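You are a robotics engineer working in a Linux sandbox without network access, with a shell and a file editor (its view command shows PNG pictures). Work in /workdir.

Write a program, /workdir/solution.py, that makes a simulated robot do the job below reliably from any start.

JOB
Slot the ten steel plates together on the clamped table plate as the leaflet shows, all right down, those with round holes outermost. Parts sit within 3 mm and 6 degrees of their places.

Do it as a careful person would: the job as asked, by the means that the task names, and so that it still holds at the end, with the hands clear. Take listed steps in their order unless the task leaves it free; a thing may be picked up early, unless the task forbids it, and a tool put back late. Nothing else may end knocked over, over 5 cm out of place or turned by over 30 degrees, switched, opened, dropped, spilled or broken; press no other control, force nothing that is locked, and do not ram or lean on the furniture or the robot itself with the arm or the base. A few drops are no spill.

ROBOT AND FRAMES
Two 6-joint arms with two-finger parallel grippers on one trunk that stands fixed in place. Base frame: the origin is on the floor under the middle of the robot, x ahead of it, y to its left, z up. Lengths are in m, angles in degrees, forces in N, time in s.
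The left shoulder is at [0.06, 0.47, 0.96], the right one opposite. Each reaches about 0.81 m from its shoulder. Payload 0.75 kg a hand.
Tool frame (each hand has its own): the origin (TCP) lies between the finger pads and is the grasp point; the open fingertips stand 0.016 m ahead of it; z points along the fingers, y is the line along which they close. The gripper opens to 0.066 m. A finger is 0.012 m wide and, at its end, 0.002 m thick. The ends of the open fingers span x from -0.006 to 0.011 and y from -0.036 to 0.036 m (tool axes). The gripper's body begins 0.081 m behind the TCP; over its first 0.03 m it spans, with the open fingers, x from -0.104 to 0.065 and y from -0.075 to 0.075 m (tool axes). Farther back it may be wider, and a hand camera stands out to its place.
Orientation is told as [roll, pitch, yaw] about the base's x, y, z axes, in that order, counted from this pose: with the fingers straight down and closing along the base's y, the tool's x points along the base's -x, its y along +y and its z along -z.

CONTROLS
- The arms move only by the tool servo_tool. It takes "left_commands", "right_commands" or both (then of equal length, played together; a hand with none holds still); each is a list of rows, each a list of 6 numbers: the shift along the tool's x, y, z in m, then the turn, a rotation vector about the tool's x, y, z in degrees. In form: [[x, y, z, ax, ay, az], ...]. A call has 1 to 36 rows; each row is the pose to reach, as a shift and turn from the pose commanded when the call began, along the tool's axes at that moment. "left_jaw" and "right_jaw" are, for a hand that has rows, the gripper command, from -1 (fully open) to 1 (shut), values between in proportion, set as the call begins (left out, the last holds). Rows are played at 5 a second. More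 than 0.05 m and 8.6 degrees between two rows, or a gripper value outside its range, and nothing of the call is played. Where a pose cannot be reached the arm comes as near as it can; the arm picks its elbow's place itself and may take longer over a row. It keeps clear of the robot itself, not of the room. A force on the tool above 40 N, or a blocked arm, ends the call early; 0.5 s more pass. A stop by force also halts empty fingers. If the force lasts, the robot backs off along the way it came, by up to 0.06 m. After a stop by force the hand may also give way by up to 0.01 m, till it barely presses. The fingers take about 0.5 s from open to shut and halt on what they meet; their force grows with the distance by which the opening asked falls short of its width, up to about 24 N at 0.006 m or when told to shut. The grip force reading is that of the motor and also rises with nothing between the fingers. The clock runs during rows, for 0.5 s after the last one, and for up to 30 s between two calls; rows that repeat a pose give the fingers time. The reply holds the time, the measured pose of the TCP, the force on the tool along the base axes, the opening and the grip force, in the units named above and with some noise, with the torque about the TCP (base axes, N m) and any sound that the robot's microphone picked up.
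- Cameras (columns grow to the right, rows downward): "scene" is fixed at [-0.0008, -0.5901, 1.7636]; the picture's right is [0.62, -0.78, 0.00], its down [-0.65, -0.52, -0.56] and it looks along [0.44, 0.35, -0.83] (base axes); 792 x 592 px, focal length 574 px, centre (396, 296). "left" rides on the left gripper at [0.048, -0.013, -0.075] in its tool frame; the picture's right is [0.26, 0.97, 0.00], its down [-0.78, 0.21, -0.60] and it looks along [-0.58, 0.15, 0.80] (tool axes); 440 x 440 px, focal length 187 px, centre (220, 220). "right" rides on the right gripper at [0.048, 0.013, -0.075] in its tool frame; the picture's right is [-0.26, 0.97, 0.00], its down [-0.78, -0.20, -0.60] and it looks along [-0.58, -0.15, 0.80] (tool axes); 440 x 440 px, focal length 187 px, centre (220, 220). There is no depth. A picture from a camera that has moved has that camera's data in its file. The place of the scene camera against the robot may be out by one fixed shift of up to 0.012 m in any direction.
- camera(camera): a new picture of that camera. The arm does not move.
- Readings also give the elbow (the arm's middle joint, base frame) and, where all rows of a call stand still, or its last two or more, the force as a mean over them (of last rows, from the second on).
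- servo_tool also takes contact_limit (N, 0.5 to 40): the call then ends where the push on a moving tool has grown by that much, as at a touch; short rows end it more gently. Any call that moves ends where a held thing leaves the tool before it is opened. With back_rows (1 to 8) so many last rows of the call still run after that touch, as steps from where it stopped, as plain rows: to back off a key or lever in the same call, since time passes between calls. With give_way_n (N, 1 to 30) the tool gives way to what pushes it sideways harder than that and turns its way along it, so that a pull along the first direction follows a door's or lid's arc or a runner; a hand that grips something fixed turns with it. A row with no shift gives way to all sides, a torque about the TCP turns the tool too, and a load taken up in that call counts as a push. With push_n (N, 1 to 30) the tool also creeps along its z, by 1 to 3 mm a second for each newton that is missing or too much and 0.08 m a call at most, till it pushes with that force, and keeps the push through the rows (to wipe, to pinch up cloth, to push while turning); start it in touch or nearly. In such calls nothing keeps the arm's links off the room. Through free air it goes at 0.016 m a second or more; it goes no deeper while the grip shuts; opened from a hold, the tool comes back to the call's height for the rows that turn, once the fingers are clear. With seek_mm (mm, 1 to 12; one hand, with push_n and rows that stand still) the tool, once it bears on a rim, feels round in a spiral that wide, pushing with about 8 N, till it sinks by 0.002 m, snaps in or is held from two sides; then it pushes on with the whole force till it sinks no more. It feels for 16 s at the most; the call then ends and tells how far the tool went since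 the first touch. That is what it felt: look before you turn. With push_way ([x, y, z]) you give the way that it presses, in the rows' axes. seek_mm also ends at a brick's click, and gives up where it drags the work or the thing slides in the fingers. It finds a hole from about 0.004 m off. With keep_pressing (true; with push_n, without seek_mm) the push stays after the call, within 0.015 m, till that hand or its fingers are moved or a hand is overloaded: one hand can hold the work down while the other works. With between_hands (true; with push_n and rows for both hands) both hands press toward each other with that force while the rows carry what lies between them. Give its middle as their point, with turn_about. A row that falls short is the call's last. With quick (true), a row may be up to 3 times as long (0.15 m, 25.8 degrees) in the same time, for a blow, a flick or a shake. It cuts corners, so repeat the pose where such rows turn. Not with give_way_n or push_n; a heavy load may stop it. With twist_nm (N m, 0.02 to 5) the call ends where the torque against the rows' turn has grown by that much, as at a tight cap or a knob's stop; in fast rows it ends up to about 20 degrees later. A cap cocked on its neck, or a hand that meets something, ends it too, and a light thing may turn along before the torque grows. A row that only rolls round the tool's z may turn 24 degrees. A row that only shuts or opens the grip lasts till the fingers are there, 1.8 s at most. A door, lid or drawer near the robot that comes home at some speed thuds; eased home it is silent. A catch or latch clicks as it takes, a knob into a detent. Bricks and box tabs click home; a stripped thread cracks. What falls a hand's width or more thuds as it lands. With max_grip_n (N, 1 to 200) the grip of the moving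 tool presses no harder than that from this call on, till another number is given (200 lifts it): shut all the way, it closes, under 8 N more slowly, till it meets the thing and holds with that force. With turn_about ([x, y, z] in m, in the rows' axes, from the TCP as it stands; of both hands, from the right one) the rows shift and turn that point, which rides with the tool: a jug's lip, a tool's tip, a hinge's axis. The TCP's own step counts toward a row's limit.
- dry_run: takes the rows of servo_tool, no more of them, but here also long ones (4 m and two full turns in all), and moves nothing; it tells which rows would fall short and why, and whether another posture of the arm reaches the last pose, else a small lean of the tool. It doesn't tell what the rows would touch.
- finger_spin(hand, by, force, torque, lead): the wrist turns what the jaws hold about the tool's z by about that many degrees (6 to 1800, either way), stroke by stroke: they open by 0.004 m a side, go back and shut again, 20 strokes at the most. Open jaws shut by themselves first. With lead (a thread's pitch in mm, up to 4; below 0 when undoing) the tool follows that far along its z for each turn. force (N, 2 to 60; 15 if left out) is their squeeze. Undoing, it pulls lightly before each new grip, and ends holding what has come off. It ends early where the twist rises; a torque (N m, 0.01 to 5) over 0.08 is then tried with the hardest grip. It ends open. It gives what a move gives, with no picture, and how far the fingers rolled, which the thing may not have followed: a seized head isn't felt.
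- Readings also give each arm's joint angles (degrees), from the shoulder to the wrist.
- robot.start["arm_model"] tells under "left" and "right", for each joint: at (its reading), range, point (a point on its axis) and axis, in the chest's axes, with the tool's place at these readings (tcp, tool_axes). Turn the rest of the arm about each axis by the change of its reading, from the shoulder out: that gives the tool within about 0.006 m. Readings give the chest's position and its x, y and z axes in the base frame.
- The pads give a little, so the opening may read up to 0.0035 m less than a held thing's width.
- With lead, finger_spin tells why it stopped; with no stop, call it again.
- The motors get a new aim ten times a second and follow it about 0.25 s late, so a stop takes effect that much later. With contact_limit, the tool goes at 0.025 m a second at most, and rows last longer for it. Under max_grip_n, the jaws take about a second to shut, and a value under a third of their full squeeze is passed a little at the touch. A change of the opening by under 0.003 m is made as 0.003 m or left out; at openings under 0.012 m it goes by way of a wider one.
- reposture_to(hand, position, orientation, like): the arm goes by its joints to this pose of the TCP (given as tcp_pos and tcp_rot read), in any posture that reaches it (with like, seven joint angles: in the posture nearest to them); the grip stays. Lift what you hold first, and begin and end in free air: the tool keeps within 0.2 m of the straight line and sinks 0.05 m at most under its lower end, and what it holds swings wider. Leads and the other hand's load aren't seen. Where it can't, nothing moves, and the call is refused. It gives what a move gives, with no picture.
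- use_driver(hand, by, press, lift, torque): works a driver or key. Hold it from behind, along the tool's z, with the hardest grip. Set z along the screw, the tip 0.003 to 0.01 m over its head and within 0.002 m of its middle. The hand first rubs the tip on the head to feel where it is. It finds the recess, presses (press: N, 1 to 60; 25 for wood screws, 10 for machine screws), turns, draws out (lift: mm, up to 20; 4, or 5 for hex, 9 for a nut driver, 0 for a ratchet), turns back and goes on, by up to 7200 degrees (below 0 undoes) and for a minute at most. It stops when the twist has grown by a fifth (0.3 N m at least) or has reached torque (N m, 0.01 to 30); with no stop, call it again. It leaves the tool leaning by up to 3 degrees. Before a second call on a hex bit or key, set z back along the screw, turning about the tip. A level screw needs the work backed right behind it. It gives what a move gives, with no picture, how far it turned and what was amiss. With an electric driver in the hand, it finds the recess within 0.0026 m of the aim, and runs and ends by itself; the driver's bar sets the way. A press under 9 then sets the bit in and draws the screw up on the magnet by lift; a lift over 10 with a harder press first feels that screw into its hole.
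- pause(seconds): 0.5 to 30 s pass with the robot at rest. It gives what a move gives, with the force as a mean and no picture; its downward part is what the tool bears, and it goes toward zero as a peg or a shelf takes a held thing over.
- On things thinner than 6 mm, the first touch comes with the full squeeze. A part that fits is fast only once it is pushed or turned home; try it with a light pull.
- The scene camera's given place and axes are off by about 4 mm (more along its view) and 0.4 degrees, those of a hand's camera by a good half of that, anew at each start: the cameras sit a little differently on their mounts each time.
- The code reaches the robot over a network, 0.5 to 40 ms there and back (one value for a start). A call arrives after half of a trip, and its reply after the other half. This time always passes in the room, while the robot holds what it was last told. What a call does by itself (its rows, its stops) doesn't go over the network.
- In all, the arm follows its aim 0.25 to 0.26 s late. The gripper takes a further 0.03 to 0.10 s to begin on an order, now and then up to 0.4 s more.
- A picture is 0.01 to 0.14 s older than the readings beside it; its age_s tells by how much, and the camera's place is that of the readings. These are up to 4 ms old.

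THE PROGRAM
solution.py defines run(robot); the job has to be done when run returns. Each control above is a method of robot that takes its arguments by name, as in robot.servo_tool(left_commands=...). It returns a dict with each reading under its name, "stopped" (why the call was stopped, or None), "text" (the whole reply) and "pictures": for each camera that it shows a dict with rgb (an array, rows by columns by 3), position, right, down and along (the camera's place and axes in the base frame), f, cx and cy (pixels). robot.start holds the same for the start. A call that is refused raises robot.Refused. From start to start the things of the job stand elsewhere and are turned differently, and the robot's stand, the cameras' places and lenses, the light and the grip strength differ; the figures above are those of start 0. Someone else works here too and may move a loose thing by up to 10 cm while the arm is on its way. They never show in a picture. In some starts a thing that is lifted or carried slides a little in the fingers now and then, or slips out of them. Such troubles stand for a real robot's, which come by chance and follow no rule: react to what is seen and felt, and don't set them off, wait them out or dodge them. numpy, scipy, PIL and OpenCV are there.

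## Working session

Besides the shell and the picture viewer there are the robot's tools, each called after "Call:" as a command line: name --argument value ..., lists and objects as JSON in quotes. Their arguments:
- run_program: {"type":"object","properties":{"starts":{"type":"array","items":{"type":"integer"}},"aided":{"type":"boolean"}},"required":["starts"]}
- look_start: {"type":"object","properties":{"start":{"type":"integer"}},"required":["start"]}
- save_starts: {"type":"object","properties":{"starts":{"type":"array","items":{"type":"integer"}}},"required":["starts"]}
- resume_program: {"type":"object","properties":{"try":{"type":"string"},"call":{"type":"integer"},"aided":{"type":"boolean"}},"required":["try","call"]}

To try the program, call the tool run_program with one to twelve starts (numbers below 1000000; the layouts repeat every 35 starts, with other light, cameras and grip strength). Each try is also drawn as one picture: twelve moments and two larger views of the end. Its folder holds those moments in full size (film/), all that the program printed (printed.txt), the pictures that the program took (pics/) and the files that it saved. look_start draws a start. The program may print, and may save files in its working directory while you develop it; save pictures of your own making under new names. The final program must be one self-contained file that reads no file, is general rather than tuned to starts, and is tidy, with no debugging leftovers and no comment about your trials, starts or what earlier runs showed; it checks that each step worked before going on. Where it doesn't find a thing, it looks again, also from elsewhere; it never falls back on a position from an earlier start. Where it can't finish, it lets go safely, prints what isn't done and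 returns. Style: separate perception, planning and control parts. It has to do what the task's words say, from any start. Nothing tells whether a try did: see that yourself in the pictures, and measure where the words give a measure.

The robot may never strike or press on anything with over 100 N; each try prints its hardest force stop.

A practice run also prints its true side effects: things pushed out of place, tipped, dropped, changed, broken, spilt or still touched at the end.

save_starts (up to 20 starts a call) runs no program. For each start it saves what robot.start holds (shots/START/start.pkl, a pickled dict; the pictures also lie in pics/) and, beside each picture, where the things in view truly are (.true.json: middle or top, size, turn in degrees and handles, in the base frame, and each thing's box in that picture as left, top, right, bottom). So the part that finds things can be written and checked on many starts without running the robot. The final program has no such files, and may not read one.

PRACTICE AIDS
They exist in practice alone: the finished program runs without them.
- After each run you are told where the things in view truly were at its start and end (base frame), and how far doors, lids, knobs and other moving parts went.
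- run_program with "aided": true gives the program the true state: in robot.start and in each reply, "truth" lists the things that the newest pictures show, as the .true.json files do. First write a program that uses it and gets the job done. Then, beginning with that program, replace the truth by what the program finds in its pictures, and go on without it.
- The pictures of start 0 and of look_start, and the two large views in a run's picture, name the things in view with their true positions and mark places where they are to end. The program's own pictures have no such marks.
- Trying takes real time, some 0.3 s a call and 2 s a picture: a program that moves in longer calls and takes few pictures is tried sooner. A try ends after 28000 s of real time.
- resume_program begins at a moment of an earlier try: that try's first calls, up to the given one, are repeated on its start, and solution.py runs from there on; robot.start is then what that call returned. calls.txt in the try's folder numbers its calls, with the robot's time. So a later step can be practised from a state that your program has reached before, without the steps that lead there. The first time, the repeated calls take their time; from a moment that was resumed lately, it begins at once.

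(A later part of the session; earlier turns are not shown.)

View /workdir/v/a.png

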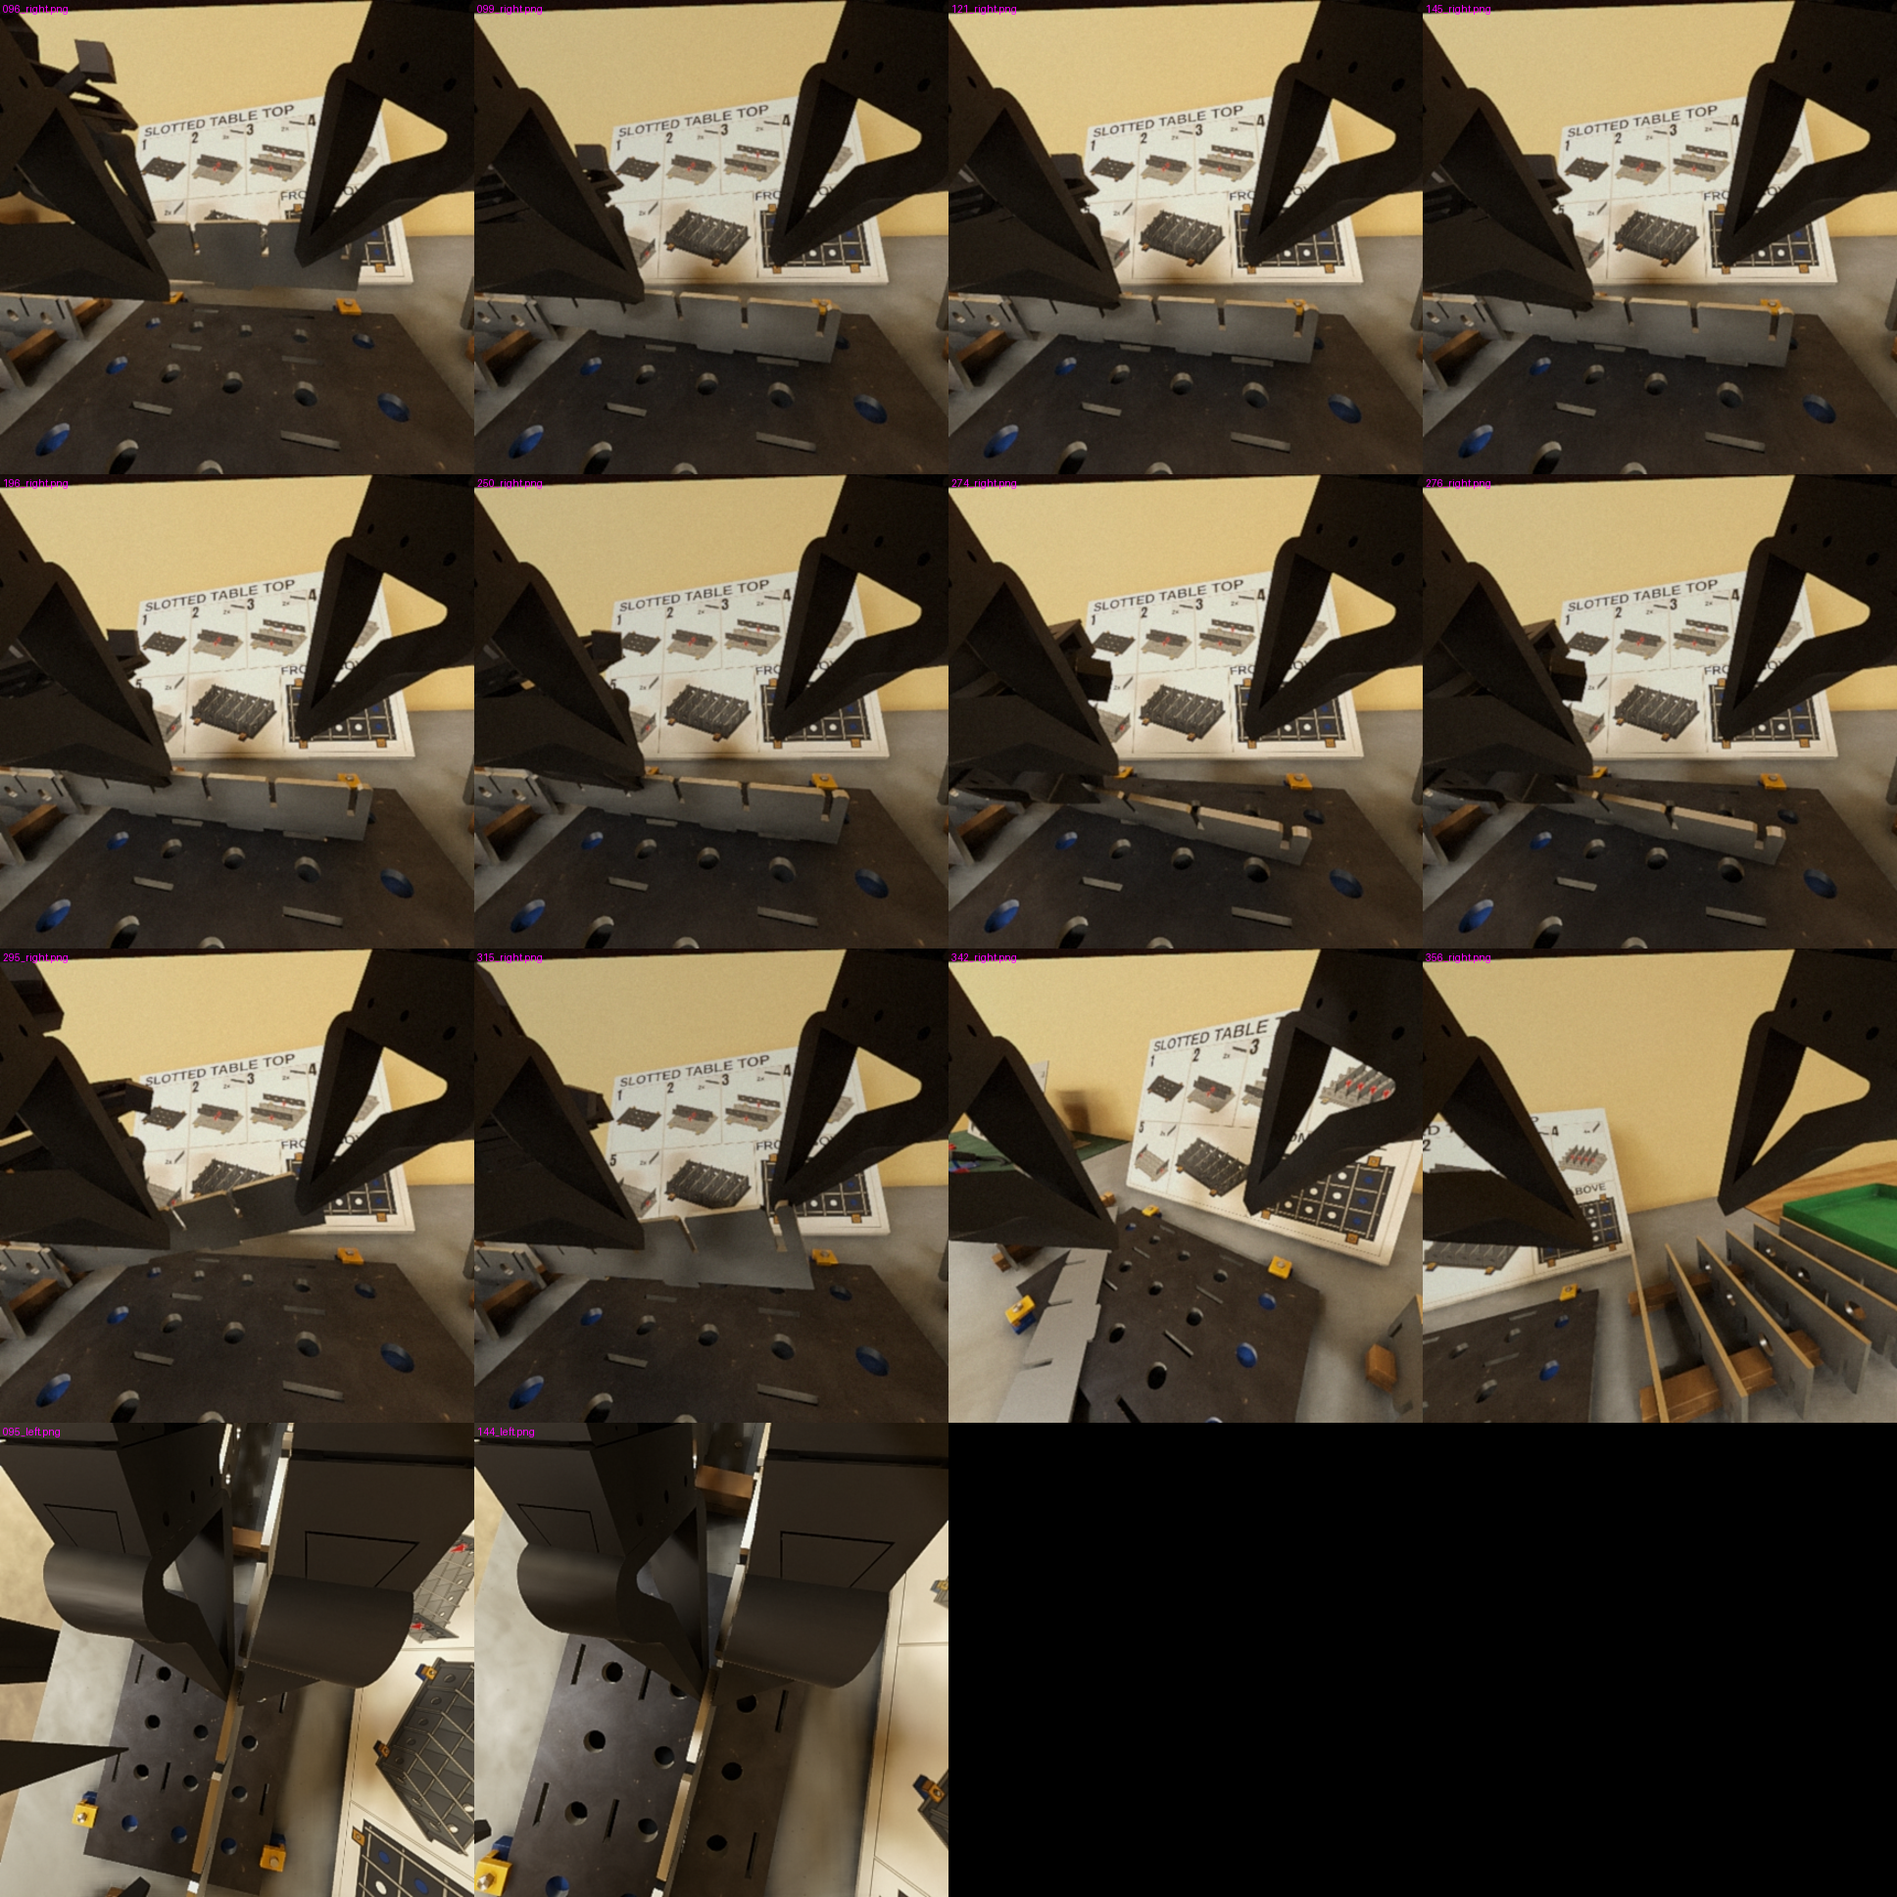

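Call:
run_program --starts '[245]' --aided true

```text
start 245: the program ran to its end; ended at 30 s after 12 calls; force stops 0; side effects: none; picture: runs/082_start245/film.png
truly, at the start (base frame, m): long holed plate middle [0.606, 0.31, 0.77], turned -90.0 degrees; long plain rib middle [0.502, 0.31, 0.77], turned -90.0 degrees; long plain rib middle [0.658, 0.31, 0.77], turned -90.0 degrees; long holed plate middle [0.554, 0.31, 0.77], turned -90.0 degrees; short holed plate middle [0.58, -0.277, 0.773], turned 0.0 degrees; short plain rib middle [0.58, -0.185, 0.773], turned 0.0 degrees; short plain rib middle [0.58, -0.231, 0.773], turned 0.0 degrees; short plain rib middle [0.58, -0.323, 0.773], turned 0.0 degrees; short plain rib middle [0.58, -0.415, 0.773], turned 0.0 degrees; short holed plate middle [0.58, -0.369, 0.773], turned 0.0 degrees; silver nozzle middle [0.45, 0.82, 0.897], turned -90.0 degrees; red tray middle [0.48, 0.67, 0.752], turned -90.0 degrees; burnt insulator middle [0.43, 0.93, 0.746], turned -90.0 degrees
truly, at the end (base frame, m): long holed plate middle [0.606, 0.31, 0.77], turned -90.0 degrees; long plain rib middle [0.502, 0.31, 0.77], turned -90.0 degrees; long plain rib middle [0.658, 0.31, 0.77], turned -90.0 degrees; long holed plate middle [0.554, 0.31, 0.77], turned -90.0 degrees; short holed plate middle [0.58, -0.277, 0.773], turned 0.0 degrees; short plain rib middle [0.58, -0.185, 0.773], turned 0.0 degrees; short plain rib middle [0.58, -0.231, 0.773], turned 0.0 degrees; short plain rib middle [0.58, -0.323, 0.773], turned 0.0 degrees; short plain rib middle [0.58, -0.415, 0.773], turned 0.0 degrees; short holed plate middle [0.58, -0.369, 0.773], turned 0.0 degrees
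left [0.52 0.09 1.  ] [ 7.1  7.2 -2.7  0.   0.   3.6]
left [0.51 0.09 0.99] [ 1.6  6.9 -6.3  0.   0.   3. ]
right [ 0.52 -0.09  1.  ] None
right [ 0.51 -0.09  0.99] [-3.5  3.2  4.7  0.   0.  -5.1]
Not done: 10 plates are not slotted in, and 0 are not right down.
```

```bash
cd /workdir && cat o1.txt
```

```text
000 [0.22 0.13 0.92] [220. 144. 959.] 0.24
000 [0.12 0.25 0.8 ] [101. 264. 801.] 0.15
000 [0.12 0.26 0.8 ] [146. 258. 847.] 0.12
000 [0.26 0.17 0.88] [245. 188. 919.] 0.25
000 [0.29 0.21 0.84] [275. 237. 875.] 0.24
000 [0.33 0.25 0.8 ] [341. 259. 857.] 0.21
003 [0.22 0.13 0.92] [220. 143. 960.] 0.24
003 [0.12 0.25 0.8 ] [104. 260. 795.] 0.14
003 [0.26 0.17 0.88] [249. 186. 916.] 0.23
003 [0.12 0.26 0.8 ] [143. 260. 850.] 0.13
003 [0.29 0.21 0.84] [275. 237. 876.] 0.24
003 [0.33 0.25 0.8 ] [341. 259. 857.] 0.22
007 [0.22 0.13 0.92] [216. 141. 962.] 0.23
007 [0.26 0.17 0.88] [245. 188. 920.] 0.26
007 [0.12 0.25 0.8 ] [104. 260. 795.] 0.14
007 [0.12 0.26 0.8 ] [147. 258. 847.] 0.12
007 [0.32 0.17 0.88] [347. 156. 950.] 0.30
007 [0.29 0.21 0.84] [272. 225. 887.] 0.23
```

```bash
cd /workdir && cat mk.sh && grep -n "best_distinct" src/*.py && grep -n "def table_candidates" -A45 src/d_sight.py; cat t51.py
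```

```text
#!/bin/bash
if [ "$1" = final ]; then cat src/[a-g]_*.py > solution.py; else cat src/[a-g]_*.py dbg.py dbg_run.py "$@" > solution.py; fi
python3 -m pyflakes solution.py 2>/dev/null | head
python3 -c "import runpy; runpy.run_path('solution.py')['run']; print('imports')"
src/d_sight.py:107:def best_distinct(peaks, alike, count):
src/d_sight.py:132:    return best_distinct(peaks, lambda a, b: np.linalg.norm(difference(a, b) * (1, 1, 1, 0, 0, 0.1)) < 0.06, 6)
src/d_sight.py:150:        found += best_distinct(plates, Plate.overlaps, 9)
src/d_sight.py:368:        places = best_distinct([(0, upset) for upset in self.upset], Plate.matches, len(self.upset))
src/d_sight.py:437:        found = best_distinct(ranked, Plate.overlaps, len(ranked))
119:def table_candidates(view):
120-    """Places at which yellow spots lie like the table plate's clamps."""
121-    cell = 0.004
122-
123-    def response(yellow, usable):
124-        spots = np.maximum(box_mean(yellow, cell, 0.02, 0.02) - box_mean(yellow, cell, 0.05, 0.05), 0)
125-        spots = cv2.dilate(view.saturate(spots / 3) * (box_mean(usable, cell, 0.05, 0.05) > 0.99), np.ones((3, 3)))
126-        clamps = np.sort([np.roll(spots, (-round(y / cell), -round(x / cell)), (0, 1)) for x, y in CLAMPS], axis=0)
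127-        return clamps[:3].mean(0) - 2 * np.maximum(box_mean(yellow, cell, 0.14, 0.14), 0)
128-
129-    yellow = view.image() @ np.float32((0.5, 0.5, -1))
130-    peaks = [peak for level in np.arange(0.6, 0.95, 0.04)
131-             for peak in sweep(view, yellow, (0.55, 0, level), 1.1, cell, 3, response)]
132-    return best_distinct(peaks, lambda a, b: np.linalg.norm(difference(a, b) * (1, 1, 1, 0, 0, 0.1)) < 0.06, 6)
133-
134-
135-def plate_candidates(view, level):
136-    """Plates whose top edges would be the thin warm or bright lines in a view."""
137-    cell, found = 0.002, []
138-    ahead = view.frame.world[:3, 3] + 0.15 * view.frame.world[:3, 2]
139-    image = view.image() @ np.float32((2, 0, -1))
140-    for length in (LONG, SHORT):
141-        def response(warmth, usable):
142-            ridge = np.maximum(warmth - np.maximum(np.roll(warmth, 3, 0), np.roll(warmth, -3, 0)), 0)
143-            inner = cv2.erode(usable.astype(np.uint8), np.ones((7, 1)))
144-            ridge = cv2.dilate(view.saturate(ridge / 4) * inner, np.ones((2, 1)))
145-            end, reach = box_mean(ridge, cell, 0.024, cell), int((length / 2 + 0.018) / cell)
146-            return box_mean(ridge, cell, length, cell) - 0.4 * (np.roll(end, reach, 1) + np.roll(end, -reach, 1))
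147-
148-        peaks = sweep(view, image, (*ahead[:2], level + HEIGHT), 0.8, cell, 1.5, response)
149-        plates = [(value, Plate(place @ shift(z=-HEIGHT), length)) for value, place in peaks if value > 0.3]
150-        found += best_distinct(plates, Plate.overlaps, 9)
151-    return found
152-
153-
154-class Sight:
155-    """What is known of the table plate, the plates and the hands, kept up to date from pictures."""
156-
157-    def __init__(self, robot, arms):
158-        self.robot = robot
159-        self.hands = {arm: Frame(arm.reading) for arm in arms}
160-        self.cameras = {arm: Frame(inverse(arm.reading) @ camera_pose(robot.start['pictures'][arm.hand]), hand)
161-                        for arm, hand in self.hands.items()}
162-        self.table, self.plates, self.slotted, self.views = None, [], [], []
163-
164-    @property
import json
from PIL import Image
exec(open('off.py').read())
for n in ('000','003','007'):
    f='runs/081_start245/pics/%s_scene'%n; p=json.load(open(f+'.json')); p['rgb']=np.array(Image.open(f+'.png').convert('RGB'))
    v=View(p,Frame(camera_pose(p)))
    for place in table_candidates(v):
        t=Frame(place,shape=TABLE_SHAPE); t.expect(place,spread((15,15,25),(.3,.3,2.5))); Fit([v],[t],[t],[t]).search()
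        print(n,place[:3,3],(t.local[:3,3]*1000).round(),'%.2f'%support([v],[t],[t]),flush=True)
```

```bash
cd /workdir && sed -n 164,225p src/d_sight.py; grep -n "seek_table" -B2 -A22 src/f_*.py | head -80; grep -n "seek_table" -B8 -A8 src/g_*.py; sed -i 's/< 0.06, 6)$/< 0.06, 20)/' src/d_sight.py && ./mk.sh final && cat off.py | head -20 && time timeout 100 python3 t51.py
```

```text
    @property
    def parts(self):
        return [self.table] + self.plates

    @property
    def loose(self):
        return [plate for plate in self.plates if plate not in self.slotted]

    @property
    def unbraced(self):
        """The long plates that can lean in their slots, since no short one holds them yet."""
        return self.slotted if all(plate.length == LONG for plate in self.slotted) else []

    def besides(self, plate):
        return [other for other in self.plates if other is not plate]

    def over_table(self, place, margin=0.0):
        return (np.abs(difference(self.table.world, place)[:2]) < np.array(TABLE_SIZE[:2]) / 2 + margin).all()

    def over_bar(self, place):
        ahead, aside = difference(self.table.world, place)[:2]
        return abs(ahead) < TABLE_SIZE[0] / 2 + HEIGHT / 2 and abs(aside - RACK_BAR_ASIDE) < 0.016

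    def gap_under(self, spot):
        """How far a lying plate is, at this spot, above the table plate or the bench."""
        ground = 0 if self.over_table(spot, HEIGHT / 2) else -TABLE_OVER_BENCH
        return max(difference(self.table.world, spot)[2] - THICK / 2 - ground, 0)

    def flat_on_bench(self, plate):
        middle = plate.world @ pose(MIDDLE)
        return not self.over_table(middle, HEIGHT / 2) and self.gap_under(middle) < 0.006

    def propped(self, plate):
        """Whether a fallen plate has one long edge on the ground and the other up on something."""
        return plate.steep and self.gap_under(plate.world @ shift(z=plate.low_edge)) < 0.005

    def in_the_way(self, plate):
        return plate.fallen and self.over_table(plate.upright, HEIGHT / 2)

    def rules_out(self, plate):
        """Whether a plate like this one would stand in mid-air, or lie inside the table plate or a slotted one."""
        if not plate.fallen:
            return difference(self.table.world, plate.world)[2] > HEIGHT + 0.012
        middle = plate.world @ pose(MIDDLE)
        spine = apply(middle, [(share * plate.length, 0, 0) for share in np.linspace(-0.3, 0.3, 9)])
        inside = [np.abs(apply(inverse(other.world), spine)) < (other.length / 2, 0.015, 0.035)
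                  for other in self.slotted]
        sunk = self.over_table(middle) and difference(self.table.world, middle)[2] < -0.001
        return sunk or any(points.all(axis=1).any() for points in inside)

    def update_hands(self):
        for arm, hand in self.hands.items():
            tool, covariance = arm.believed()
            hand.expect(tool, covariance + spread(1.5, 0.6))

    def hand_view(self, arm):
        view = View(self.robot.camera(camera=arm.hand)['pictures'][arm.hand], self.cameras[arm])
        for other, hand in self.hands.items():
            for piece in fingers(other.width) + ([] if other is arm else GRIPPER_BODY):
                view.hide(apply(hand.world, piece), 6 if other is arm else 4)
        return view

33-        return -min(self.span, self.SQUEEZE) / 2 < self.arm.width - self.span < 0.002
34-
35:    def seek_table(self):
36-        for tool in search_poses(self.arm):
37-            self.arm.swing(tool)
38-            self.sight.update_hands()
39-            if self.sight.find_table(self.sight.hand_view(self.arm), 3):
40-                break
41-        self.rest()
42-        return self.sight.table
43-
44-    def watch(self, seat):
45-        self.arm.swing(watch_pose(self.arm, seat, self.helper.arm.tool, self.helper.plate))
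46-        self.watching = True
47-
48-    def overlook(self):
49-        self.arm.swing(overlook_pose(self.arm, self.sight.table.world))
50-        self.watching = True
51-
52-    def rest(self):
53-        if np.linalg.norm(difference(self.arm.tool, rest_pose(self.arm))[:3]) > 0.04:
54-            try:
55-                self.arm.swing(rest_pose(self.arm))
56-            except Trouble:
57-                self.arm.move(shift(y=0.03 * self.arm.side, z=0.04) @ self.arm.tool)
29-
30-    # ---- finding things ---------------------------------------------------------------
31-    def find_table(self):
32-        sight = self.sight
33-        for hand in self.hands:
34-            hand.arm.swing(aside_pose(hand.arm))
35-        sight.find_table(sight.scene_view())
36-        self.rest()
37:        if not (sight.table or sight.find_table(sight.scene_view()) or any(hand.seek_table() for hand in self.hands)):
38-            raise Trouble('the table plate is not found')
39-
40-    def find_plates(self):
41-        sight, survey = self.sight, Survey(self.sight, self.upset)
42-        self.rest()
43-        for looks in [FIRST_LOOKS] + FURTHER_LOOKS:
44-            for hand in self.hands:
45-                for tool in survey_poses(hand.arm, sight.table.world, looks):
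imports
import pickle,sys
src=''.join(open('src/%s.py'%n).read() for n in 'a_head b_track c_arm d_sight e_plan f_job g_main'.split())
exec(src)
np.set_printoptions(suppress=True,linewidth=200,precision=2)
class Fake:
    def __init__(s,n): s.start=pickle.load(open('shots/%d/start.pkl'%n,'rb'))
exec(open('dbg.py').read())
TRUE=[((x,0.31,0.748),90,LONG,h) for x,h in zip((0.502,0.554,0.606,0.658),(0,1,1,0))]+[((0.58,-0.185-0.046*k,0.748),0,SHORT,int(k in (2,4))) for k in range(6)]
class Replay:
    def __init__(s,d): s.start,s.calls=pickle.load(open(d+'/replay.pkl','rb')); s.k=0
    def camera(s,camera):
        p=dict(s.calls[s.k][2]['pictures'][camera]); p['rgb']=cv2.imdecode(p['rgb'],1); return dict(pictures={camera:p})
000 [0.22 0.13 0.92] [220. 144. 959.] 0.24
000 [0.12 0.25 0.8 ] [101. 264. 801.] 0.15
000 [0.12 0.26 0.8 ] [146. 258. 847.] 0.12
000 [0.26 0.17 0.88] [245. 188. 919.] 0.25
000 [0.29 0.21 0.84] [275. 237. 875.] 0.24
000 [0.33 0.25 0.8 ] [341. 259. 857.] 0.21
000 [0.32 0.17 0.88] [347. 156. 950.] 0.29
000 [0.36 0.21 0.84] [370. 207. 850.] 0.33
000 [0.42 0.29 0.76] [447. 296. 815.] 0.24
000 [0.39 0.25 0.8 ] [404. 256. 851.] 0.24
000 [0.36 0.21 0.84] [395. 203. 903.] 0.29
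000 [0.39 0.25 0.8 ] [402. 247. 814.] 0.31
000 [0.39 0.53 0.72] [363. 552. 751.] 0.27
000 [0.36 0.3  0.76] [358. 298. 760.] 0.14
000 [0.32 0.17 0.88] [346. 156. 905.] 0.33
000 [0.28 0.13 0.92] [320. 124. 979.] 0.29
000 [0.4  0.34 0.72] [428. 337. 779.] 0.18
000 [0.42 0.29 0.76] [433. 298. 768.] 0.29
000 [0.3  0.19 0.88] [295. 190. 881.] 0.12
000 [0.27 0.15 0.92] [302. 124. 936.] 0.20
003 [0.22 0.13 0.92] [220. 143. 960.] 0.24
003 [0.12 0.25 0.8 ] [104. 260. 795.] 0.14
003 [0.26 0.17 0.88] [249. 186. 916.] 0.23
003 [0.12 0.26 0.8 ] [143. 260. 850.] 0.13
003 [0.29 0.21 0.84] [275. 237. 876.] 0.24
003 [0.33 0.25 0.8 ] [341. 259. 857.] 0.22
003 [0.32 0.17 0.88] [348. 157. 949.] 0.27
003 [0.36 0.21 0.84] [369. 205. 851.] 0.32
003 [0.39 0.53 0.72] [363. 552. 751.] 0.27
003 [0.42 0.29 0.76] [447. 297. 814.] 0.24
003 [0.39 0.25 0.8 ] [401. 263. 855.] 0.25
003 [0.36 0.3  0.76] [358. 298. 760.] 0.14
003 [0.36 0.21 0.84] [390. 204. 908.] 0.30
003 [0.39 0.25 0.8 ] [401. 245. 815.] 0.31
003 [ 0.37 -0.55  0.6 ] [ 389. -545.  643.] 0.11
003 [ 0.34 -0.57  0.64] [ 343. -567.  644.] 0.12
003 [0.46 0.33 0.6 ] [461. 328. 591.] 0.16
003 [0.12 0.14 0.8 ] [123. 135. 801.] 0.03
003 [0.29 0.13 0.92] [320. 124. 979.] 0.29
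003 [0.4  0.34 0.72] [422. 339. 778.] 0.16
007 [0.22 0.13 0.92] [216. 141. 962.] 0.23
007 [0.26 0.17 0.88] [245. 188. 920.] 0.26
007 [0.12 0.25 0.8 ] [104. 260. 795.] 0.14
007 [0.12 0.26 0.8 ] [147. 258. 847.] 0.12
007 [0.32 0.17 0.88] [347. 156. 950.] 0.30
007 [0.29 0.21 0.84] [272. 225. 887.] 0.23
007 [0.36 0.21 0.84] [370. 208. 849.] 0.31
007 [0.39 0.25 0.8 ] [417. 254. 852.] 0.29
007 [0.42 0.29 0.76] [445. 293. 817.] 0.27
007 [0.36 0.21 0.84] [390. 204. 907.] 0.31
007 [0.39 0.25 0.8 ] [402. 248. 813.] 0.31
007 [0.28 0.13 0.92] [320. 126. 978.] 0.28
007 [0.32 0.17 0.88] [349. 149. 902.] 0.32
007 [0.46 0.33 0.72] [475. 336. 779.] 0.29
007 [0.42 0.29 0.76] [433. 297. 769.] 0.28
007 [0.36 0.3  0.76] [358. 301. 758.] 0.17
007 [0.3  0.19 0.88] [337. 159. 897.] 0.20
007 [0.27 0.15 0.92] [301. 123. 936.] 0.21
007 [0.39 0.25 0.8 ] [400. 245. 816.] 0.30
007 [0.33 0.23 0.84] [360. 215. 850.] 0.18
real	0m18.446s
user	0m25.337s
sys	0m0.132s
```

```bash
cd /workdir && sed -i 's/< 0.06, 20)$/< 0.06, 6)/' src/d_sight.py && ./mk.sh final && awk 'length>120' solution.py | wc -l && diff solution.py solution_v43_final.py; cp solution.py solution_v44_final.py; rm -rf src_v44; cp -r src src_v44; for d in runs/081_* runs/058_*; do echo $d $(stat -c '%w | %y' $d | cut -c12-19,49-57) $(stat -c %y $d/printed.txt | cut -c12-19); done; nproc; pgrep -a python | head
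```

```text
imports
0
1534,1541d1533
< def search_poses(arm):
<     """High poses from which the hand's camera sees what lies in front of the robot, clear of the fingers."""
<     middle = arm.kinematics.shoulder * (1, 0, 1) + (0.52, 0, -0.17)
<     tools = [watching(middle + (0, arm.side * aside, 0), -arm.side * heading, pitch, 0.22)
<              for aside, heading, pitch in ((0, 10, 25), (0.09, 0, 20), (0.03, 40, 28))]
<     return [tool for tool in tools if arm.at_ease(tool)]
< 
< 
1591,1599d1582
<     def seek_table(self):
<         for tool in search_poses(self.arm):
<             self.arm.swing(tool)
<             self.sight.update_hands()
<             if self.sight.find_table(self.sight.hand_view(self.arm), 3):
<                 break
<         self.rest()
<         return self.sight.table
< 
2140c2123,2125
<         if not (sight.table or sight.find_table(sight.scene_view()) or any(hand.seek_table() for hand in self.hands)):
---
>         sight.update_hands()
>         if not (sight.table or sight.find_table(sight.scene_view())
>                 or any(sight.find_table(sight.hand_view(hand.arm), 3) for hand in self.hands)):
runs/081_start234 13:08:47 13:43:10 13:42:55
runs/081_start235 13:09:03 13:43:14 13:42:58
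runs/081_start236 13:08:47 13:44:02 13:43:40
runs/081_start237 13:09:02 14:40:49 14:40:16
runs/081_start238 13:08:34 13:48:17 13:48:02
runs/081_start239 13:08:34 13:43:12 13:42:56
runs/081_start240 13:09:03 13:43:09 13:42:53
runs/081_start241 13:08:34 13:48:37 13:48:18
runs/081_start242 13:08:34 13:49:42 13:49:22
runs/081_start243 13:08:48 13:51:36 13:51:19
runs/081_start244 13:09:03 13:44:27 13:44:11
runs/081_start245 13:08:46 13:10:28 13:10:23
runs/058_start222 10:21:07 10:51:59 10:51:42
runs/058_start223 10:21:08 10:51:36 10:51:18
runs/058_start224 10:21:06 11:00:20 11:00:05
runs/058_start225 10:20:53 10:54:38 10:54:18
runs/058_start226 10:21:07 10:52:50 10:52:36
runs/058_start227 10:20:53 10:59:10 10:58:54
runs/058_start228 10:20:42 10:51:15 10:50:55
runs/058_start229 10:20:54 11:05:47 11:05:26
runs/058_start230 10:20:52 10:57:58 10:57:41
runs/058_start231 10:20:41 10:55:23 10:55:07
runs/058_start232 10:20:41 10:54:07 10:53:52
runs/058_start233 10:20:41 10:51:46 10:51:32
2
```

```bash
cd /workdir && cat runs/081_start237/printed.txt | head -60; tail -2 runs/081_start237/calls.txt | cut -c1-150; for s in 234 238 241 242 243; do tail -1 runs/081_start$s/calls.txt | cut -c1-80; done; for d in runs/058_*; do tail -1 $d/calls.txt | cut -c1-60; done; cat src/g_main.py
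```

```text
Once more, since the tabs of a long plate did not go into their slots
Looking again, since the left arm does not reach that far
Looking again, since the plate is not where it was
Looking again, since the plate is not where it was
Looking again, since the plate is not where it was
Looking again, since the plate is not where it was
Giving up, since the plate is not where it was
Not done: 10 plates are not slotted in, and 0 are not right down.
587 2637.6 s servo_tool
588 2640.6 s reposture_to
574 977.6 s reposture_to
642 1087.1 s reposture_to
632 1139.1 s reposture_to
673 1195.0 s reposture_to
408 1084.5 s reposture_to
579 929.4 s reposture_to
557 916.5 s reposture_to
705 1123.1 s reposture_to
612 1038.2 s reposture_to
600 979.0 s reposture_to
674 1179.6 s reposture_to
585 939.8 s reposture_to
507 1363.4 s servo_tool
738 1147.4 s reposture_to
617 1025.6 s reposture_to
630 993.4 s reposture_to
574 934.1 s reposture_to


# ======================================================================================
# The job, step by step
# ======================================================================================
class Job:
    SHORT_GRIP, SHORT_LEANS = 0.046, (42, 37, 32, 26, 22)
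    MID_GRIP, FAR_GRIP, END_GRIP, LONG_LEANS = 0.02, 0.03, 0.105, (32, 26, 38)
    MOST_TILT = 24

    def __init__(self, robot):
        arms = [Arm(robot, 'left'), Arm(robot, 'right')]
        self.sight = Sight(robot, arms)
        self.hands = left, right = [Hand(arm, self.sight) for arm in arms]
        left.helper, right.helper = right, left
        self.seats, self.done, self.upset = [], self.sight.slotted, []

    def do(self):
        self.find_table()
        self.find_plates()
        self.seats = seats_in_order(self.sight.table.world)
        while self.open_seats:
            self.fill_next()
        self.check()

    @property
    def open_seats(self):
        return [seat for seat in self.seats if not any(plate.seat is seat[0] for plate in self.done)]

    # ---- finding things ---------------------------------------------------------------
    def find_table(self):
        sight = self.sight
        for hand in self.hands:
            hand.arm.swing(aside_pose(hand.arm))
        sight.find_table(sight.scene_view())
        self.rest()
        if not (sight.table or sight.find_table(sight.scene_view()) or any(hand.seek_table() for hand in self.hands)):
            raise Trouble('the table plate is not found')

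    def find_plates(self):
        sight, survey = self.sight, Survey(self.sight, self.upset)
        self.rest()
        for looks in [FIRST_LOOKS] + FURTHER_LOOKS:
            for hand in self.hands:
                for tool in survey_poses(hand.arm, sight.table.world, looks):
                    hand.arm.swing(tool)
                    survey.add_view(hand.arm)
                hand.rest()
            if self.upset:
                survey.add_askew(self.upset[0])
                if not (survey.complete() and all(map(survey.hinted, sight.loose))):
                    survey.add_fallen()
            if survey.complete():
                break
        for plate in sight.loose:
            plate.parked = plate.length == SHORT and sight.over_table(plate.world) and not plate.fallen

    def overlook(self, *sought):
        for hand in self.hands:
            hand.overlook()
        self.sight.look([hand.arm for hand in self.hands], *sought)

    def next_plate(self, length, holed):
        """The plate of this kind that waits halfway, lies in the way or lies free, or else the one farthest out.

        The plain plates go in first, so when a holed one is due, all that are left have holes.
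        """
        def rank(plate):
            barring = self.sight.in_the_way(plate)
            waiting = barring or plate.parked or (plate.fallen and self.lies_free(plate))
            return barring or plate.likely, waiting, not plate.fallen, plate.holed, np.hypot(*plate.world[:2, 3])

        for looked in (False, True):
            loose = [plate for plate in self.sight.loose if plate.length == length and (holed or not plate.holed)]
            if loose:
                plate = max(loose, key=rank)
                plate.set_holed(holed)
                return plate
            if not looked:
                self.find_plates()
        raise Trouble('the next plate is not found')

    def next_step(self):
        """The next plate and its seat, as in the leaflet. Only a neighbour that hems in a fallen plate goes in early.

        A fallen long plate changes hands, so it takes the near one of the outer seats, which both hands can fill.
        """
        plate = self.next_plate(*self.open_seats[0][1:])
        if plate.fallen and not (self.lies_free(plate) or self.sight.in_the_way(plate)):
            rim = apply(plate.world, plate.shape.points)
            plate = next((other for other in self.sight.loose if other.length == plate.length and not other.fallen
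                          and clearance(rim, [other]) < 0.008), plate)
        seats = [seat for seat, *kind in self.open_seats if kind == [plate.length, plate.holed]]
        if not seats:
            raise Trouble('the plates that are left do not match the seats')
        return plate, seats[-1 if plate.fallen and plate.length == LONG and plate.holed else 0]

    def lies_free(self, plate):
        return self.nearest_hand(plate.upright).lifting_grip(plate, 0) is not None

    def nearest_hand(self, place):
        return min(self.hands, key=lambda hand: np.linalg.norm(hand.arm.kinematics.shoulder - place[:3, 3]))

    def taker(self, plate, seat):
        """The hand that is to take a plate by its top edge. A fallen plate is held up for it by the other hand."""
        if plate.fallen:
            plate.seat, place = seat, offer_place(self.sight.table.world, seat)
            hand, grip = self.ready_fallen(plate, place)
            hand.pick_up(plate, grip)
            self.persist(hand, hand.offer, place)
            return hand.helper
        hand = self.nearest_hand(plate.world)
        hand.helper.rest()
        return hand

    def ready_fallen(self, plate, place):
        """The hand and the grip for a fallen plate's middle. If need be, it is dragged nearer or laid flat first."""
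        for tries_left in (2, 1, 0):
            self.rest()
            hand = self.nearest_hand(plate.upright)
            grip = hand.offering_grip(plate, place)
            if grip is None:
                self.drag_nearer(plate, hand)
            elif tries_left and self.sight.propped(plate):
                hand.lay_flat(plate, grip)
            else:
                return hand, grip
        raise Trouble('a fallen plate does not come within reach')

    def drag_nearer(self, plate, nearest):
        hauler = next((hand for hand in (nearest, nearest.helper) if hand.haul_plan(plate)), None)
        if not hauler:
            raise Trouble('a fallen plate is hemmed in or out of reach')
        before = plate.world
        hauler.haul(plate, *hauler.haul_plan(plate))
        guesses = [between(plate.world, before, share) for share in (0, 0.33, 0.67, 1)]
        self.overlook(plate, about(MIDDLE, spread((6, 3, 6), (6, 2, 1.5))), guesses)
        if support(self.sight.views, [plate], self.sight.parts) < SEEN:
            raise Trouble('a fallen plate is not where it was dragged to')

    # ---- trying again -----------------------------------------------------------------
    def rest(self):
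        for hand in self.hands:
            hand.rest()

    @staticmethod
    def persist(hand, step, *arguments):
        """Do a step with a held plate, again if it fails with the plate still in the hand."""
        for tries_left in (2, 1, 0):
            try:
                return step(*arguments)
            except Trouble as trouble:
                if not (tries_left and hand.holding):
                    raise
                print('Once more, since', trouble)

    def clear_hands(self):
        """Let go of everything, where it can stand, and draw both hands back."""
        for hand in self.hands:
            with suppress(Trouble):
                if hand.holding:
                    hand.put_back()
                elif hand.plate:
                    hand.let_go()
        for hand in sorted(self.hands, key=lambda hand: not hand.watching):
            with suppress(Trouble):
                hand.retreat()

    def fill_next(self):
        for tries_left in (5, 4, 3, 2, 1, 0):
            plate, seat = self.next_step()
            plate.face(seat)
            source = plate.world
            try:
                return self.place_long(plate, seat) if plate.length == LONG else self.place_short(plate, seat)
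            except Trouble as trouble:
                if isinstance(trouble, DeadEnd) or not tries_left:
                    raise
                print('Looking again, since', trouble)
                self.take_stock(plate, source, seat)
                if any(other.seat is seat for other in self.done):
                    return

    def take_stock(self, plate, source, seat):
        """After a failed step, see where the plate has got to, and set right what leans."""
        self.clear_hands()
        self.overlook()
        places, station = [source, seat, plate.world], station_on(self.sight.table.world)
        if plate.length == SHORT:
            places += [station, self.sight.hanging_place(station)]
        if plate not in self.done:
            if self.sight.finds_in(plate, seat):
                self.done.append(plate)
            else:
                self.search_for(plate, places, seat)
                self.overlook()
        with suppress(Trouble):
            self.straighten(self.hands[0])
        self.clear_hands()

    def search_for(self, lost, places, seat):
        self.sight.plates.remove(lost)
        self.upset = [Plate(place, lost.length, lost.holed) for place in places]
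        self.find_plates()
        for plate in self.sight.loose:
            plate.face(seat)
            plate.seat = seat
            if plate.down:
                plate.set_holed(lost.holed)
                self.done.append(plate)

    # ---- long plates ------------------------------------------------------------------
    def place_long(self, plate, seat):
        """Stand the plate tilted on the table plate, draw its tabs into their slots and push it upright."""
        hand = self.taker(plate, seat)
        way = way_to(hand.arm, seat)
        lean, tilt = choose_grip(hand.arm, plate.world, way * self.MID_GRIP, self.LONG_LEANS)
        far = not hand.arm.reaches(perched(seat, self.MOST_TILT, 0, 0.016) @ grip_pose(way * self.MID_GRIP, lean))
        offset = way * (self.FAR_GRIP if far or hand.helper.plate else self.MID_GRIP)
        spot = seat @ shift(far * way * (TABLE_SIZE[1] / 2 - TAB_AT - TAB_WIDTH / 2 - 0.003))
        hand.take(plate, grip_pose(offset, lean, tilt))
        self.persist(hand, hand.carry, spot, hand.PERCH)
        self.persist(hand, hand.show, seat)
        self.persist(hand, hand.set_down, spot, *((0.006, STRETCHED) if far else (0.0005, BENT)))
        plate.seat = seat
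        if far:
            hand.see_held()
            hand.shift_grip(offset, way * self.END_GRIP, lean)
            offset = way * self.END_GRIP
            self.persist(hand, hand.slide_home, seat)
        for tries_left in (2, 1, 0):
            self.persist(hand, hand.drag_in, seat)
            hand.let_go()
            hand.stand_up(plate, offset, lean)
            if plate.down:
                break
            if not tries_left:
                raise Trouble('a long plate does not sink into its slots')
            hand.close_on(plate)
            hand.see_held()
        self.done.append(plate)
        hand.withdraw(plate)
        self.straighten(hand)
        hand.leave(seat)

    def straighten(self, hand):
        """Set upright any long plate that leans in its slots, where it would bar the short ones."""
        for _ in range(5):
            self.sight.look(hand.eyes)
            for plate in self.sight.unbraced:
                self.sight.examine(plate)
            plate = next((plate for plate in self.sight.unbraced if abs(tilt_of(plate.world)) > 3.5), None)
            if not plate:
                return
            offset, lean = way_to(hand.arm, plate.seat) * np.array([self.END_GRIP, self.LONG_LEANS[0]])
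            hand.reach_for(plate, grip_pose(offset, lean, depth=-0.002), HEIGHT)
            hand.arm.set_jaw(FORK)
            hand.stand_up(plate, offset, lean)
            hand.withdraw(plate)

    # ---- short plates -----------------------------------------------------------------
    def short_grip(self, hand, place):
        offset = way_to(hand.arm, place) * self.SHORT_GRIP
        return grip_pose(offset, *choose_grip(hand.arm, place, offset, self.SHORT_LEANS))

    def place_short(self, plate, seat):
        """Slot the plate in. If its seat is on the other hand's side, it is left halfway for that hand."""
        hand = self.nearest_hand(seat)
        fetcher = hand if plate.parked else self.taker(plate, seat)
        if fetcher is not hand:
            station = station_on(self.sight.table.world)
            fetcher.take(plate, self.short_grip(fetcher, plate.world))
            self.persist(fetcher, fetcher.carry, station, 0, WELL_BENT)
            self.persist(fetcher, fetcher.show, station)
            self.persist(fetcher, fetcher.park, station)
            fetcher.leave(station)
        if plate.parked:
            hand.helper.rest()
        hand.take(plate, self.short_grip(hand, plate.world))
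        self.persist(hand, hand.carry, seat)
        self.persist(hand, hand.show, seat)
        self.persist(hand, hand.slot_in, seat)
        hand.let_go()
        plate.seat, plate.parked = seat, False
        self.done.append(plate)
        self.settle(hand, plate)
        hand.leave(seat)

    def settle(self, hand, plate):
        """See that a short plate has dropped right down, and push it if it has not."""
        for tries_left in (2, 1, 0):
            plate.local = plate.seat
            hand.withdraw(plate)
            hand.see_standing(plate, (1, 1, 6), (0.7, 1, 0.5))
            if plate.down:
                plate.local = plate.seat
                return
            if tries_left:
                hand.push_down(plate, self.short_grip(hand, plate.seat))

    # ---- the end ----------------------------------------------------------------------
    def check(self):
        """Look the finished grid over from both sides, and push down what stands proud."""
        sight = self.sight
        for _ in range(3):
            self.overlook()
            self.rest()
            for plate in self.done:
                if plate.length == SHORT:
                    sight.examine(plate)
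            proud = [plate for plate in self.done if not plate.down]
            for plate in proud:
                hand = self.nearest_hand(plate.seat)
                hand.push_down(plate, self.short_grip(hand, plate.seat))
                plate.local = plate.seat
                hand.withdraw(plate)
                hand.leave(plate.seat)
                hand.rest()
            if not proud:
                return

    def report(self):
        missing = len(LONG_SEATS) + len(SHORT_SEATS) - len(self.done)
        proud = sum(not plate.down for plate in self.done)
        if missing or proud:
            print('Not done: %d plates are not slotted in, and %d are not right down.' % (missing, proud))
        else:
            print('All ten plates are slotted in and right down.')


def run(robot):
    job = Job(robot)
    try:
        job.do()
    except Trouble as trouble:
        print('Giving up, since', trouble)
        job.clear_hands()
    job.report()
```

Call:
run_program --starts '[246,247,248]'

```text
start 246: the program ran to its end; ended at 1601 s after 282 calls; force stops 0; side effects: none; picture: runs/083_start246/film.png
truly, at the start (base frame, m): long holed plate middle [0.606, 0.31, 0.77], turned -90.0 degrees; long plain rib middle [0.502, 0.31, 0.77], turned -90.0 degrees; long plain rib middle [0.658, 0.31, 0.77], turned -90.0 degrees; long holed plate middle [0.554, 0.31, 0.77], turned -90.0 degrees; short holed plate middle [0.58, -0.277, 0.773], turned 0.0 degrees; short plain rib middle [0.58, -0.185, 0.773], turned 0.0 degrees; short plain rib middle [0.58, -0.231, 0.773], turned 0.0 degrees; short plain rib middle [0.58, -0.323, 0.773], turned 0.0 degrees; short plain rib middle [0.58, -0.415, 0.773], turned 0.0 degrees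; short holed plate middle [0.58, -0.369, 0.773], turned 0.0 degrees; green tray middle [0.6, -0.625, 0.757], turned -90.0 degrees
truly, at the end (base frame, m): long holed plate middle [0.604, 0.31, 0.77], turned -90.0 degrees; long plain rib middle [0.502, 0.31, 0.77], turned -90.0 degrees; long plain rib middle [0.628, 0.077, 0.759], turned -92.0 degrees; long holed plate middle [0.554, 0.31, 0.77], turned -90.0 degrees; short holed plate middle [0.58, -0.277, 0.773], turned 0.0 degrees; short plain rib middle [0.58, -0.185, 0.773], turned 0.0 degrees; short plain rib middle [0.58, -0.231, 0.773], turned 0.0 degrees; short plain rib middle [0.58, -0.323, 0.773], turned 0.0 degrees; short plain rib middle [0.58, -0.415, 0.773], turned 0.0 degrees; short holed plate middle [0.58, -0.369, 0.773], turned 0.0 degrees; green tray middle [0.6, -0.625, 0.757], turned -90.0 degrees
Looking again, since a long plate got away from the fingers
Looking again, since a fallen plate is hemmed in or out of reach
Looking again, since a fallen plate is hemmed in or out of reach
Looking again, since a fallen plate is hemmed in or out of reach
Looking again, since a fallen plate is hemmed in or out of reach
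Giving up, since a fallen plate is hemmed in or out of reach
Not done: 10 plates are not slotted in, and 0 are not right down.

start 247: the program ran to its end; ended at 994 s after 614 calls; force stops 0; side effects: none; picture: runs/083_start247/film.png
truly, at the start (base frame, m): long holed plate middle [0.606, 0.31, 0.77], turned -90.0 degrees; long plain rib middle [0.502, 0.31, 0.77], turned -90.0 degrees; long plain rib middle [0.658, 0.31, 0.77], turned -90.0 degrees; long holed plate middle [0.554, 0.31, 0.77], turned -90.0 degrees; short holed plate middle [0.58, -0.277, 0.773], turned 0.0 degrees; short plain rib middle [0.58, -0.185, 0.773], turned 0.0 degrees; short plain rib middle [0.58, -0.231, 0.773], turned 0.0 degrees; short plain rib middle [0.58, -0.323, 0.773], turned 0.0 degrees; short plain rib middle [0.58, -0.415, 0.773], turned 0.0 degrees; short holed plate middle [0.58, -0.369, 0.773], turned 0.0 degrees
truly, at the end (base frame, m): long holed plate middle [0.655, 0.005, 0.776], turned -90.0 degrees; long plain rib middle [0.555, 0.005, 0.776], turned -90.0 degrees; long plain rib middle [0.605, 0.005, 0.776], turned -90.0 degrees; long holed plate middle [0.505, 0.005, 0.776], turned -90.0 degrees; short holed plate middle [0.58, 0.13, 0.779], turned 0.0 degrees; short plain rib middle [0.58, -0.02, 0.779], turned 0.0 degrees; short plain rib middle [0.58, 0.03, 0.779], turned 0.0 degrees; short plain rib middle [0.581, 0.08, 0.779], turned 0.0 degrees; short plain rib middle [0.58, -0.07, 0.779], turned 0.0 degrees; short holed plate middle [0.58, -0.12, 0.779], turned 0.0 degrees
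All ten plates are slotted in and right down.

start 248: the program ran to its end; ended at 959 s after 594 calls; force stops 0; side effects: none; picture: runs/083_start248/film.png
truly, at the start (base frame, m): long holed plate middle [0.606, 0.31, 0.77], turned -90.0 degrees; long plain rib middle [0.502, 0.31, 0.77], turned -90.0 degrees; long plain rib middle [0.658, 0.31, 0.77], turned -90.0 degrees; long holed plate middle [0.554, 0.31, 0.77], turned -90.0 degrees; short holed plate middle [0.58, -0.277, 0.773], turned 0.0 degrees; short plain rib middle [0.58, -0.185, 0.773], turned 0.0 degrees; short plain rib middle [0.58, -0.231, 0.773], turned 0.0 degrees; short plain rib middle [0.58, -0.323, 0.773], turned 0.0 degrees; short plain rib middle [0.58, -0.415, 0.773], turned 0.0 degrees; short holed plate middle [0.58, -0.369, 0.773], turned 0.0 degrees; green tray middle [0.6, -0.625, 0.757], turned -90.0 degrees
truly, at the end (base frame, m): long holed plate middle [0.655, 0.005, 0.776], turned -90.0 degrees; long plain rib middle [0.555, 0.005, 0.776], turned -90.0 degrees; long plain rib middle [0.605, 0.005, 0.776], turned -90.0 degrees; long holed plate middle [0.505, 0.005, 0.776], turned -90.0 degrees; short holed plate middle [0.58, 0.13, 0.779], turned 0.0 degrees; short plain rib middle [0.58, -0.02, 0.779], turned 0.0 degrees; short plain rib middle [0.58, 0.03, 0.779], turned 0.0 degrees; short plain rib middle [0.58, 0.08, 0.779], turned 0.0 degrees; short plain rib middle [0.58, -0.07, 0.779], turned 0.0 degrees; short holed plate middle [0.58, -0.12, 0.779], turned 0.0 degrees
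All ten plates are slotted in and right down.
```

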